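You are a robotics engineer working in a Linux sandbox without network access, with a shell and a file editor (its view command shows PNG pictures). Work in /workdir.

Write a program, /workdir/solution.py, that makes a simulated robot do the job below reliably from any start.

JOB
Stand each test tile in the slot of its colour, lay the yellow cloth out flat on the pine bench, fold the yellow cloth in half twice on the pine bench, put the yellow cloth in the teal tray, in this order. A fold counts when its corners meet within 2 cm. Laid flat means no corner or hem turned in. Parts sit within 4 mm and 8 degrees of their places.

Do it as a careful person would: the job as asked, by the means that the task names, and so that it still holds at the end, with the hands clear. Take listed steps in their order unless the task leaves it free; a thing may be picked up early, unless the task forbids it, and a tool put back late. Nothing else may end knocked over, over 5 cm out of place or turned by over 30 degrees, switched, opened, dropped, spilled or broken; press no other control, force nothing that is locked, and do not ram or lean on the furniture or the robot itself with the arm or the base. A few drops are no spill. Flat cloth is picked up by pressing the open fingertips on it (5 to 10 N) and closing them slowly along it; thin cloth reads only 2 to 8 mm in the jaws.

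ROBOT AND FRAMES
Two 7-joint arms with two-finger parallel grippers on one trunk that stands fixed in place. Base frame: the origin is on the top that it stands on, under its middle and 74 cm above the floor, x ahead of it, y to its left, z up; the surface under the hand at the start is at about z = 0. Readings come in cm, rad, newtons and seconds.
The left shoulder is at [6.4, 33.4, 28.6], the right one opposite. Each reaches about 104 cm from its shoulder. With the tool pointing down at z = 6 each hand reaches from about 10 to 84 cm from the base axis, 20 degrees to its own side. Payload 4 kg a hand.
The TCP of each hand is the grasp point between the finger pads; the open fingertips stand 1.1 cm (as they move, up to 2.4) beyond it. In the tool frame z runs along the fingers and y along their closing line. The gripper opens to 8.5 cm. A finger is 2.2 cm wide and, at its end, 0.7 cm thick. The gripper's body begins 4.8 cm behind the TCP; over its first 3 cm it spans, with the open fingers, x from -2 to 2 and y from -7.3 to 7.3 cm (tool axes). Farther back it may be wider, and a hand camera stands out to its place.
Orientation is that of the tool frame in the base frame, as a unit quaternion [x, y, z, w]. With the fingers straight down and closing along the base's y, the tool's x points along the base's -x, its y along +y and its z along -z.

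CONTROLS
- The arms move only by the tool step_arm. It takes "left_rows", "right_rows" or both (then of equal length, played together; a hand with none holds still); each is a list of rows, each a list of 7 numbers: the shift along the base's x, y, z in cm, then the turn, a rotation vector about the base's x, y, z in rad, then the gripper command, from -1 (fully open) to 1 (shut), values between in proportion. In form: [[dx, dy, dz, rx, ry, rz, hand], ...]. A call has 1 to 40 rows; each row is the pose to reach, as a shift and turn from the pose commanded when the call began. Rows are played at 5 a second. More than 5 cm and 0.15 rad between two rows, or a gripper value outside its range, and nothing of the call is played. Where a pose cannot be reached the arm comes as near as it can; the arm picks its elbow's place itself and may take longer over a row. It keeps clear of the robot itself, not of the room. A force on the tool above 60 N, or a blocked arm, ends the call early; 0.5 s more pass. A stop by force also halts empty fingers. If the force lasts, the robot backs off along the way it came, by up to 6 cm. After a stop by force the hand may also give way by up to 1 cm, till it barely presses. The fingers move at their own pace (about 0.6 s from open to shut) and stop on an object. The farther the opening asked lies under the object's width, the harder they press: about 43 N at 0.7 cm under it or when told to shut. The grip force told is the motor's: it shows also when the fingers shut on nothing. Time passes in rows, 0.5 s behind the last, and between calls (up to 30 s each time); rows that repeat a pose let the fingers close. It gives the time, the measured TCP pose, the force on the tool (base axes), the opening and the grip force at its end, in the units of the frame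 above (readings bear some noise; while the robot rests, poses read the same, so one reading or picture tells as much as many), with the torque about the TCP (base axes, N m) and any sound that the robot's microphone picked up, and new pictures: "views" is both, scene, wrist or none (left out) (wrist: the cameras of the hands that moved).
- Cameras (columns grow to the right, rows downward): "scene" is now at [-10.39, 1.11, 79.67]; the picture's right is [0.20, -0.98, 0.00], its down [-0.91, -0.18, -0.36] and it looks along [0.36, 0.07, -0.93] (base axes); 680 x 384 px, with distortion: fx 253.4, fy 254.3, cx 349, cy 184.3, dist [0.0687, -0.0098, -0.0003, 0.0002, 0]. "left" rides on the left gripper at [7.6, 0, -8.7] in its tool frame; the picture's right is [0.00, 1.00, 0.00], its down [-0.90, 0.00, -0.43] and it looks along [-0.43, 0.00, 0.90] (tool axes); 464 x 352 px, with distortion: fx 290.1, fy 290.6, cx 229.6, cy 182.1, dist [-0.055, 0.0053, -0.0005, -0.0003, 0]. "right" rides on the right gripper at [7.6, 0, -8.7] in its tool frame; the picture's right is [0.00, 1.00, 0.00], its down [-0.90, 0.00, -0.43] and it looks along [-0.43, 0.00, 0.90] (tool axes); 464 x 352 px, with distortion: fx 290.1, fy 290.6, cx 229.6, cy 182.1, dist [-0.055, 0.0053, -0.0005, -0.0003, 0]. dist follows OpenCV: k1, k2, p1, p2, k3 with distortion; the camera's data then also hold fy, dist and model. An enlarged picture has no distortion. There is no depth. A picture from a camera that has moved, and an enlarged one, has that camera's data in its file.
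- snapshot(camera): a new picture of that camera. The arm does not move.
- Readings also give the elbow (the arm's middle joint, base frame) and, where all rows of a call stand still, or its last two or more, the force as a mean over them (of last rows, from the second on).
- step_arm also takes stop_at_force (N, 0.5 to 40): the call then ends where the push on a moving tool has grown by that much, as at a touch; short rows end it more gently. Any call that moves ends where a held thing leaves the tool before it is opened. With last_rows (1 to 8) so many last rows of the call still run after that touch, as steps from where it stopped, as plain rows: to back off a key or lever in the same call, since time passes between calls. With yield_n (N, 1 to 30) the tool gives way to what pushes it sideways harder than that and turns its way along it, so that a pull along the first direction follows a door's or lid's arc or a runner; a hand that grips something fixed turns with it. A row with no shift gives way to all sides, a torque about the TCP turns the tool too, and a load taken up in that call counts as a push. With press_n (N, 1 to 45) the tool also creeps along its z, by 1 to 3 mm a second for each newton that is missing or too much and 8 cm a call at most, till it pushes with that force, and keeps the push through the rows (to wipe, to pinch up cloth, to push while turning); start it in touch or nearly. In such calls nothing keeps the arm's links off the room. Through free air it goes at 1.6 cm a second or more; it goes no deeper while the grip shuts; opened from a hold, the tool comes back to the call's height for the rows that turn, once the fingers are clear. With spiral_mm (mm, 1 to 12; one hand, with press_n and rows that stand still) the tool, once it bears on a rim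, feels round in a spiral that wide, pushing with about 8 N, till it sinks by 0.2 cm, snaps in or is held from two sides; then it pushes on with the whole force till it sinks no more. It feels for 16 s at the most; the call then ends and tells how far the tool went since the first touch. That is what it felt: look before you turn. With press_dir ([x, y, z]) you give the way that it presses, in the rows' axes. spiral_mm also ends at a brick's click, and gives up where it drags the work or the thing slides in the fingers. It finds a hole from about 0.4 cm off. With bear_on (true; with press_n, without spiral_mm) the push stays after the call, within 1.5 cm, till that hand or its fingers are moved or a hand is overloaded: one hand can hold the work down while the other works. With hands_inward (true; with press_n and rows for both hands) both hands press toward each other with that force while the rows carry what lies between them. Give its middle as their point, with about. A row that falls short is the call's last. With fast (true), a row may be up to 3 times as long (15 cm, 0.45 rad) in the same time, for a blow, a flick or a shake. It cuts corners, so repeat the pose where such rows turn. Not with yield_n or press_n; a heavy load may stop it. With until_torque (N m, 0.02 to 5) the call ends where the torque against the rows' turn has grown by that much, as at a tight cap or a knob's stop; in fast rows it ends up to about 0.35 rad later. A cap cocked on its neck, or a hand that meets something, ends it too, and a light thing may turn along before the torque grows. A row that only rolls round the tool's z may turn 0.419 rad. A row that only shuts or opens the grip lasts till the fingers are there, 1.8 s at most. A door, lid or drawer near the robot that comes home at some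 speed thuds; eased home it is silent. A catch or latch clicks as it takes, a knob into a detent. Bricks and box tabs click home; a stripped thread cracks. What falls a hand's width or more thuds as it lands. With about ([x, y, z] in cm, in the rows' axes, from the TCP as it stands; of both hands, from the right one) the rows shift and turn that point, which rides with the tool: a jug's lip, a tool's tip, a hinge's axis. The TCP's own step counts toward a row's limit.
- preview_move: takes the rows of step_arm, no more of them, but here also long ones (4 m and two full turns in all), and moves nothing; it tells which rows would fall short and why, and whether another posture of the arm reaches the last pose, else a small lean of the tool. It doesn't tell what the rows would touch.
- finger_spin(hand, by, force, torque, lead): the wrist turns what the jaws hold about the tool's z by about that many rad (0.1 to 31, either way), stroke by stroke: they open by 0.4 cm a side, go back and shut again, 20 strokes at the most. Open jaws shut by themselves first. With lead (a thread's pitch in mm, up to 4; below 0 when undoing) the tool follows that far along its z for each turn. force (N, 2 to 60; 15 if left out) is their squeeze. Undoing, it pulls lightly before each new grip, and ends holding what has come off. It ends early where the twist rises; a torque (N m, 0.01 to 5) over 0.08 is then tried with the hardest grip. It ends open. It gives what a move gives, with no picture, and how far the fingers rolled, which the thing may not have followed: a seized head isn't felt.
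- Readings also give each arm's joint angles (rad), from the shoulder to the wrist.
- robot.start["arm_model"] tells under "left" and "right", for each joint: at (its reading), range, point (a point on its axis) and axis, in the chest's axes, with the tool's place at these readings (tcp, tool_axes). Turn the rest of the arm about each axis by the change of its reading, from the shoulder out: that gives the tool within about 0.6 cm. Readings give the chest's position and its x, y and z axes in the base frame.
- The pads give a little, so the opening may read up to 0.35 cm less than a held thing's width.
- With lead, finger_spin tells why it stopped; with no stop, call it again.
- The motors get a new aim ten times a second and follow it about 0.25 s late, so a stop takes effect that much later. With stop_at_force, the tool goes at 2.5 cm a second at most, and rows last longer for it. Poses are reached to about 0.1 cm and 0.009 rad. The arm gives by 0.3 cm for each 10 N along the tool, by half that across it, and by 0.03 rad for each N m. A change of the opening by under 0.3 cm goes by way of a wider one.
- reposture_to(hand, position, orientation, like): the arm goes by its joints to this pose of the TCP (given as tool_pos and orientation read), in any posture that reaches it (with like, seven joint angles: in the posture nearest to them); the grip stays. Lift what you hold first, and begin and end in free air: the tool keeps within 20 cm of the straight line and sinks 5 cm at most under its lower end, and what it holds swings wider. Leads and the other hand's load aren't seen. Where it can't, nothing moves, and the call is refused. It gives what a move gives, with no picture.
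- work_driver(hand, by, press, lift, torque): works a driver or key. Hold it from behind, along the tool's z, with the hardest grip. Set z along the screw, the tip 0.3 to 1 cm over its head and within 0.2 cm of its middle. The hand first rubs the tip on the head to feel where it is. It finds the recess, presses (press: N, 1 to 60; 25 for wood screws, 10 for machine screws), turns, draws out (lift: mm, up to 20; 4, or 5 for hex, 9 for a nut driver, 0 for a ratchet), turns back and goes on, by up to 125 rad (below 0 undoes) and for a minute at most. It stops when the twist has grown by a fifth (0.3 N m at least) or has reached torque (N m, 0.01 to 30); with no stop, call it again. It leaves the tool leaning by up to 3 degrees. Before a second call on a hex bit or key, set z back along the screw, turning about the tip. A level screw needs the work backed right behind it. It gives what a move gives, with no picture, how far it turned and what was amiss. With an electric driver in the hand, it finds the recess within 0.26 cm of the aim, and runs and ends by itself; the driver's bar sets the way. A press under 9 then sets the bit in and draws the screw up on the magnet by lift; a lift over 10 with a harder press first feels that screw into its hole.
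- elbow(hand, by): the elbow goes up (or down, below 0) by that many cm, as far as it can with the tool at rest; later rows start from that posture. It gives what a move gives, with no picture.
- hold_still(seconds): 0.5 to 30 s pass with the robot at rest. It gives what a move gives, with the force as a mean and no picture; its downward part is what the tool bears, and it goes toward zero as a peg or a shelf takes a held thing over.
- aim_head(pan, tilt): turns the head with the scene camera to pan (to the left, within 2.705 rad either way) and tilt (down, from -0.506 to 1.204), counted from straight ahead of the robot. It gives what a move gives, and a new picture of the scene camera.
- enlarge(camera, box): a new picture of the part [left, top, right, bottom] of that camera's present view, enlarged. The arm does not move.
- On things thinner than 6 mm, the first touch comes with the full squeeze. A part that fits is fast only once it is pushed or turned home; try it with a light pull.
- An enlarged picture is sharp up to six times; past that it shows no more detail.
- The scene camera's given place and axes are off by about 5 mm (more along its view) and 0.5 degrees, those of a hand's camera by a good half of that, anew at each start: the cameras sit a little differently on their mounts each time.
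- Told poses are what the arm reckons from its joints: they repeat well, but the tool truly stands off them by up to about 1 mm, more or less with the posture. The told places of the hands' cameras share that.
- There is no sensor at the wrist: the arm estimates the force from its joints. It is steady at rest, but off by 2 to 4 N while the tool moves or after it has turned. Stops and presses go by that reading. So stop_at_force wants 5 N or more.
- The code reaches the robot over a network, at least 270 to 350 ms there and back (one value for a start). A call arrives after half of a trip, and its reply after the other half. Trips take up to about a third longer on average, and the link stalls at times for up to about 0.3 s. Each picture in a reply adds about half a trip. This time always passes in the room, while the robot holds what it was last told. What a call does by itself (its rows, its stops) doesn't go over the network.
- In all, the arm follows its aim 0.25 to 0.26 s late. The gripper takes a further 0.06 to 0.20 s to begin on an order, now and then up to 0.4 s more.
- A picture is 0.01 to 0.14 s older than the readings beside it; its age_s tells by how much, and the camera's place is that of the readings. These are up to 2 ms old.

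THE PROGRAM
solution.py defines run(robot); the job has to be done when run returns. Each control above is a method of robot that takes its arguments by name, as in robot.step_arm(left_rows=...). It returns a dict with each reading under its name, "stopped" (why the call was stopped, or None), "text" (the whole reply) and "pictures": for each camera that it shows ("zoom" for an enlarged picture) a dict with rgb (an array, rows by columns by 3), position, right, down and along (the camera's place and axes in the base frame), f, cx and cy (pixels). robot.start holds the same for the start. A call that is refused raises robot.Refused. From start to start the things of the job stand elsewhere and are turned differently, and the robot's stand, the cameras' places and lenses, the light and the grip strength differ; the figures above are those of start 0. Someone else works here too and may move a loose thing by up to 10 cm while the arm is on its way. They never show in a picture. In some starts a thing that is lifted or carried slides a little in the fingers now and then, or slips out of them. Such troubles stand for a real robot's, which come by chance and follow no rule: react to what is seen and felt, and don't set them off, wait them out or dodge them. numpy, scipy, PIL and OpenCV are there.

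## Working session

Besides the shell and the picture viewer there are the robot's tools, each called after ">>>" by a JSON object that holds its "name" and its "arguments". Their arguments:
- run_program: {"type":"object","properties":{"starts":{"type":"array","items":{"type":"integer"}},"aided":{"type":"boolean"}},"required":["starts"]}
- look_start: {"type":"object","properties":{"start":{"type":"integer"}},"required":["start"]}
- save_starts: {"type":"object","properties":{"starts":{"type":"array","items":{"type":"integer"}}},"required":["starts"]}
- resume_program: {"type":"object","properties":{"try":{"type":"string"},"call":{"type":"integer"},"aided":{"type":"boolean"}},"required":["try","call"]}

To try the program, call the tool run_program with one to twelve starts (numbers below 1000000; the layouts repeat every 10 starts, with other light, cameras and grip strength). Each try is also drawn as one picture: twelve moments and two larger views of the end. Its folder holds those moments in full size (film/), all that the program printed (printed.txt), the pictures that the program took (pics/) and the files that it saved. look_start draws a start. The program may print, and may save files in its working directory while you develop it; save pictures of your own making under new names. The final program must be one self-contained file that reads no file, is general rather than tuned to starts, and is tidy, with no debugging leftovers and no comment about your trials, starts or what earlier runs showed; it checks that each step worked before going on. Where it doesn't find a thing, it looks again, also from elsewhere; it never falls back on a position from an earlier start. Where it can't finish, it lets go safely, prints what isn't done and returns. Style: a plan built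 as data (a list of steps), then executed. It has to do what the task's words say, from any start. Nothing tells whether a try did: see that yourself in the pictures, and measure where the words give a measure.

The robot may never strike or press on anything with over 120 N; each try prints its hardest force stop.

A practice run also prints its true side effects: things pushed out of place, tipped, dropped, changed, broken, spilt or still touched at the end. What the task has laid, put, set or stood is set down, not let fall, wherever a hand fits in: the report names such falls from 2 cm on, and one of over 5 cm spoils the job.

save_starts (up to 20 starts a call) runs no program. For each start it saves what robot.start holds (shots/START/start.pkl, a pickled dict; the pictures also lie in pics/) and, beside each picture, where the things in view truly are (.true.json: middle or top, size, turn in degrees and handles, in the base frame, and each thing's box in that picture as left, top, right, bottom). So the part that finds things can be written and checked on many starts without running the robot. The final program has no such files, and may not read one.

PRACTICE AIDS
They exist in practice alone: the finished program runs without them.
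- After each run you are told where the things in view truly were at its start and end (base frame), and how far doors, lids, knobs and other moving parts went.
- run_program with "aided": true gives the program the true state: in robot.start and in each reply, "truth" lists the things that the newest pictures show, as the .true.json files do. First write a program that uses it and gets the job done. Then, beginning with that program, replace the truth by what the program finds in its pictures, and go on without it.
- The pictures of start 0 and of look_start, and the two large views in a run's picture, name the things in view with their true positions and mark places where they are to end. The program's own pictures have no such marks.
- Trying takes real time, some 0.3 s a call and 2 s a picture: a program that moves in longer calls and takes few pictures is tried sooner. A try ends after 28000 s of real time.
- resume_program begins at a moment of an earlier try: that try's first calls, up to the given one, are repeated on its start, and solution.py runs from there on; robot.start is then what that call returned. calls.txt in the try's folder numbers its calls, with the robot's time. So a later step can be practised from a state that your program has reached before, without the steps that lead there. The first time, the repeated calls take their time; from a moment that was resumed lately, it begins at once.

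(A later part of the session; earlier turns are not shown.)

```bash
cd /workdir; for s in 49 52 53 54 55 56 58 59; do echo $s $(grep -B60 -m1 "^TRIAL" runs/040_start$s/log.txt | grep "release\|fold/take\|take/hover\|find/look" | awk '{print $1,$2,$3}' | tail -5); done; grep -B12 -m1 "^TRIAL" runs/040_start56/log.txt | cut -c1-260; grep -B14 -m1 "^TRIAL" runs/040_start54/log.txt | cut -c1-260
```

```text
49 #92 276.4 find/look #94 283.9 take/hover #100 310.5 lay_by_crease/release #101 314.1 find/look #102 316.4 find/look
52 #108 332.9 find/look #110 341.9 take/hover #116 367.3 lay_by_crease/release #117 371.0 find/look #118 373.3 find/look
53 #107 333.9 find/look #109 343.0 take/hover #115 369.7 lay_by_crease/release #116 373.4 find/look #117 375.6 find/look
54 #63 212.0 find/look #65 219.5 take/hover #71 246.4 lay_by_crease/release #72 250.1 find/look #73 252.3 find/look
55 #79 253.0 find/look #81 262.0 take/hover #87 288.9 lay_by_crease/release #88 292.6 find/look #89 294.9 find/look
56 #54 166.5 find/look #56 176.3 take/hover #62 199.0 lay_by_crease/release #63 202.9 find/look #64 205.2 find/look
58 #91 306.7 find/look #93 314.2 take/hover #99 339.4 lay_by_crease/release #100 343.0 find/look #101 345.2 find/look
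59 #91 289.2 find/look #93 298.2 take/hover #99 325.0 lay_by_crease/release #100 328.7 find/look #101 331.0 find/look
      moved folded blue shorts [34.7, 59.8, 0.8] -> [33.9, 59.5, 2.4] 91.0 0
      moved folded blue shorts [33.9, 59.5, 2.4] -> [34.7, 59.8, 0.8] 89.0 0
#63 202.9 find/look l[42.98, 21.74, 21.92, 2.45, 0.0, -0.01] g3.96 F3 r[36.74, -5.96, 41.09, 2.35, -0.21, 0.21] g8.52 F2 [[46.7, -24.7, 0.1], [46.8, -24.7, 0.1], [26.2, -7.4, 0.3], [25.7, -7.1, 0.5]] 
== cloth 8 t 202.9 [ 40.7 -10.9] [28.1 14.2] misfit [0.77 0.17] open 0.52 sides [0.1, 26.9, 0.6, 27.4] diag 26.8 27.5 z [0.1, 0.1, 0.3, 0.5]
      moved folded blue shorts [34.7, 59.8, 0.8] -> [33.9, 59.5, 2.4] 91.0 0
      moved folded blue shorts [33.9, 59.5, 2.4] -> [34.7, 59.8, 0.8] 89.0 0
#64 205.2 find/look l[43.03, 21.1, 22.01, 2.45, 0.0, -0.01] g3.96 F0 r[36.43, -6.73, 41.11, 2.35, -0.21, 0.21] g8.52 F0 [[46.7, -24.7, 0.1], [46.8, -24.7, 0.1], [26.2, -7.4, 0.3], [25.7, -7.1, 0.5]] 
== cloth 9 t 205.2 [ 40.7 -10.9] [28.  14.2] misfit [0.78 0.14] open 0.52 sides [0.1, 26.9, 0.6, 27.4] diag 26.8 27.5 z [0.1, 0.1, 0.3, 0.5]
#65 209.8 trials/hover l[44.23, -6.52, 8.18, 4.01, 0.22, 0.27] g3.96 F3 r[37.77, -14.23, 8.19, 0.88, 0.0, 0.0] g3.93 F1  
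#66 212.0 trials/pinch l[44.28, -6.52, 0.75, 4.02, 0.22, 0.27] g3.96 F1 r[37.81, -14.24, 0.42, 0.87, -0.0, 0.0] g3.93 F1 [[46.7, -24.7, 0.1], [46.8, -24.7, 0.1], [26.2, -7.4, 0.3], [25.7, -7.1, 0.5]] 
#67 223.5 trials/pinch l[44.0, -7.21, 0.42, 4.01, 0.22, 0.27] g0.33 F20 r[38.1, -14.0, 0.19, 0.87, -0.01, -0.01] g0.27 F18 [[44.8, -23.5, 0.1], [44.9, -23.6, 0.1], [27.5, -8.6, 0.3], [27.3, -8.5, 0.4]] 
#68 225.4 trials/pinch l[43.81, -7.09, 1.5, 4.01, 0.23, 0.27] g0.27 F0 r[37.82, -14.16, 1.49, 0.87, -0.0, -0.01] g0.27 F-3 [[44.9, -23.6, 0.1], [45.1, -23.6, 0.1], [27.2, -8.5, 0.3], [27.1, -8.4, 0.4]] 
TRIAL {"n": 0, "row": 0, "inset": 2.3, "force": 17, "gap": 3.9, "R": 0.27, "L": 0.27, "gather": [3.5, 4.0], "length": [26.9, 27.4], "side": 0.08, "along": 0.08}
#72 250.1 find/look l[42.99, 11.98, 22.04, 2.44, 0.0, 0.01] g4.00 F2 r[36.65, -20.95, 41.12, 2.36, -0.21, 0.21] g8.51 F-0 [[26.0, -22.2, 0.7], [46.4, -39.3, 0.9], [46.5, -39.3, 0.3], [25.8, -21.7, 0.5]] 
== cloth 9 t 250.1 [ 40.7 -25.6] [28. 14.] misfit [0.48 0.08] open 0.51 sides [26.6, 0.6, 27.2, 0.6] diag 26.7 27.1 z [0.7, 0.9, 0.3, 0.5]
      moved folded blue shorts [34.7, 44.8, 0.8] -> [33.9, 44.5, 2.4] 91.0 0
      moved folded blue shorts [33.9, 44.5, 2.4] -> [34.7, 44.8, 0.8] 89.0 0
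#73 252.3 find/look l[43.0, 11.99, 22.02, 2.44, 0.0, -0.0] g4.00 F2 r[36.51, -21.24, 41.11, 2.36, -0.22, 0.21] g8.51 F-0 [[26.0, -22.2, 0.7], [46.4, -39.3, 0.9], [46.5, -39.3, 0.3], [25.8, -21.7, 0.5]] 
== cloth 10 t 252.3 [ 40.7 -25.6] [27.9 14. ] misfit [0.4  0.09] open 0.51 sides [26.6, 0.6, 27.2, 0.6] diag 26.7 27.1 z [0.7, 0.9, 0.3, 0.5]
      moved folded blue shorts [34.7, 44.8, 0.8] -> [33.9, 44.5, 2.4] 91.0 0
      moved folded blue shorts [33.9, 44.5, 2.4] -> [34.7, 44.8, 0.8] 89.0 0
#74 256.7 hover/unwind  
      REPO [0.0, 0.1, -0.1, 1.9, 0.0, 1.1, -2.4] [11.0, -33.0, 70.0] [0.2, 0.3, 0.0, 1.6, 0.0, 1.3, -2.4] [38.3, -28.1, 22.0, 0.9, 0.0, 0.0, 8.5]
#75 261.2 trials/hover l[43.88, -21.41, 8.17, 4.01, 0.22, 0.27] g4.40 F2 r[38.2, -28.09, 8.2, 0.87, -0.0, -0.0] g4.51 F1  
#76 263.6 trials/pinch l[43.96, -21.4, 0.68, 4.02, 0.22, 0.27] g4.40 F2 r[38.39, -28.08, 0.32, 0.88, 0.0, -0.0] g4.51 F1 [[26.0, -22.2, 0.7], [46.4, -39.3, 0.9], [46.5, -39.3, 0.3], [25.8, -21.7, 0.5]] 
#77 272.9 trials/pinch l[43.54, -22.26, 0.49, 4.01, 0.23, 0.28] g0.55 F21 r[38.64, -28.04, 0.17, 0.87, -0.0, -0.0] g0.64 F19 [[27.6, -23.5, 0.7], [44.5, -38.5, 0.9], [44.5, -38.6, 0.2], [27.4, -23.1, 0.5]] 
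#78 275.2 trials/pinch l[43.41, -21.92, 1.23, 4.02, 0.23, 0.27] g0.24 F2 r[38.31, -28.03, 1.5, 0.87, 0.01, -0.0] g0.20 F-1 [[27.1, -22.7, 0.7], [43.3, -38.3, 0.9], [42.9, -38.3, 0.2], [26.9, -22.3, 0.5]] 
TRIAL {"n": 0, "row": 0, "inset": 3.4, "force": 17, "gap": 4.5, "R": 0.2, "L": 0.24, "gather": [4.6, 4.2], "length": [27.2, 26.6], "side": 0.16, "along": 0.08}
```

```bash
cd /workdir; wc -l src/*.py
```

```text
  314 src/10_motion.py
  165 src/20_vision.py
  137 src/30_shape.py
  169 src/40_parts.py
  113 src/50_job.py
  152 src/55_tiles.py
  357 src/60_cloth.py
  123 src/65_fold.py
   39 src/70_plan.py
 1569 total
```

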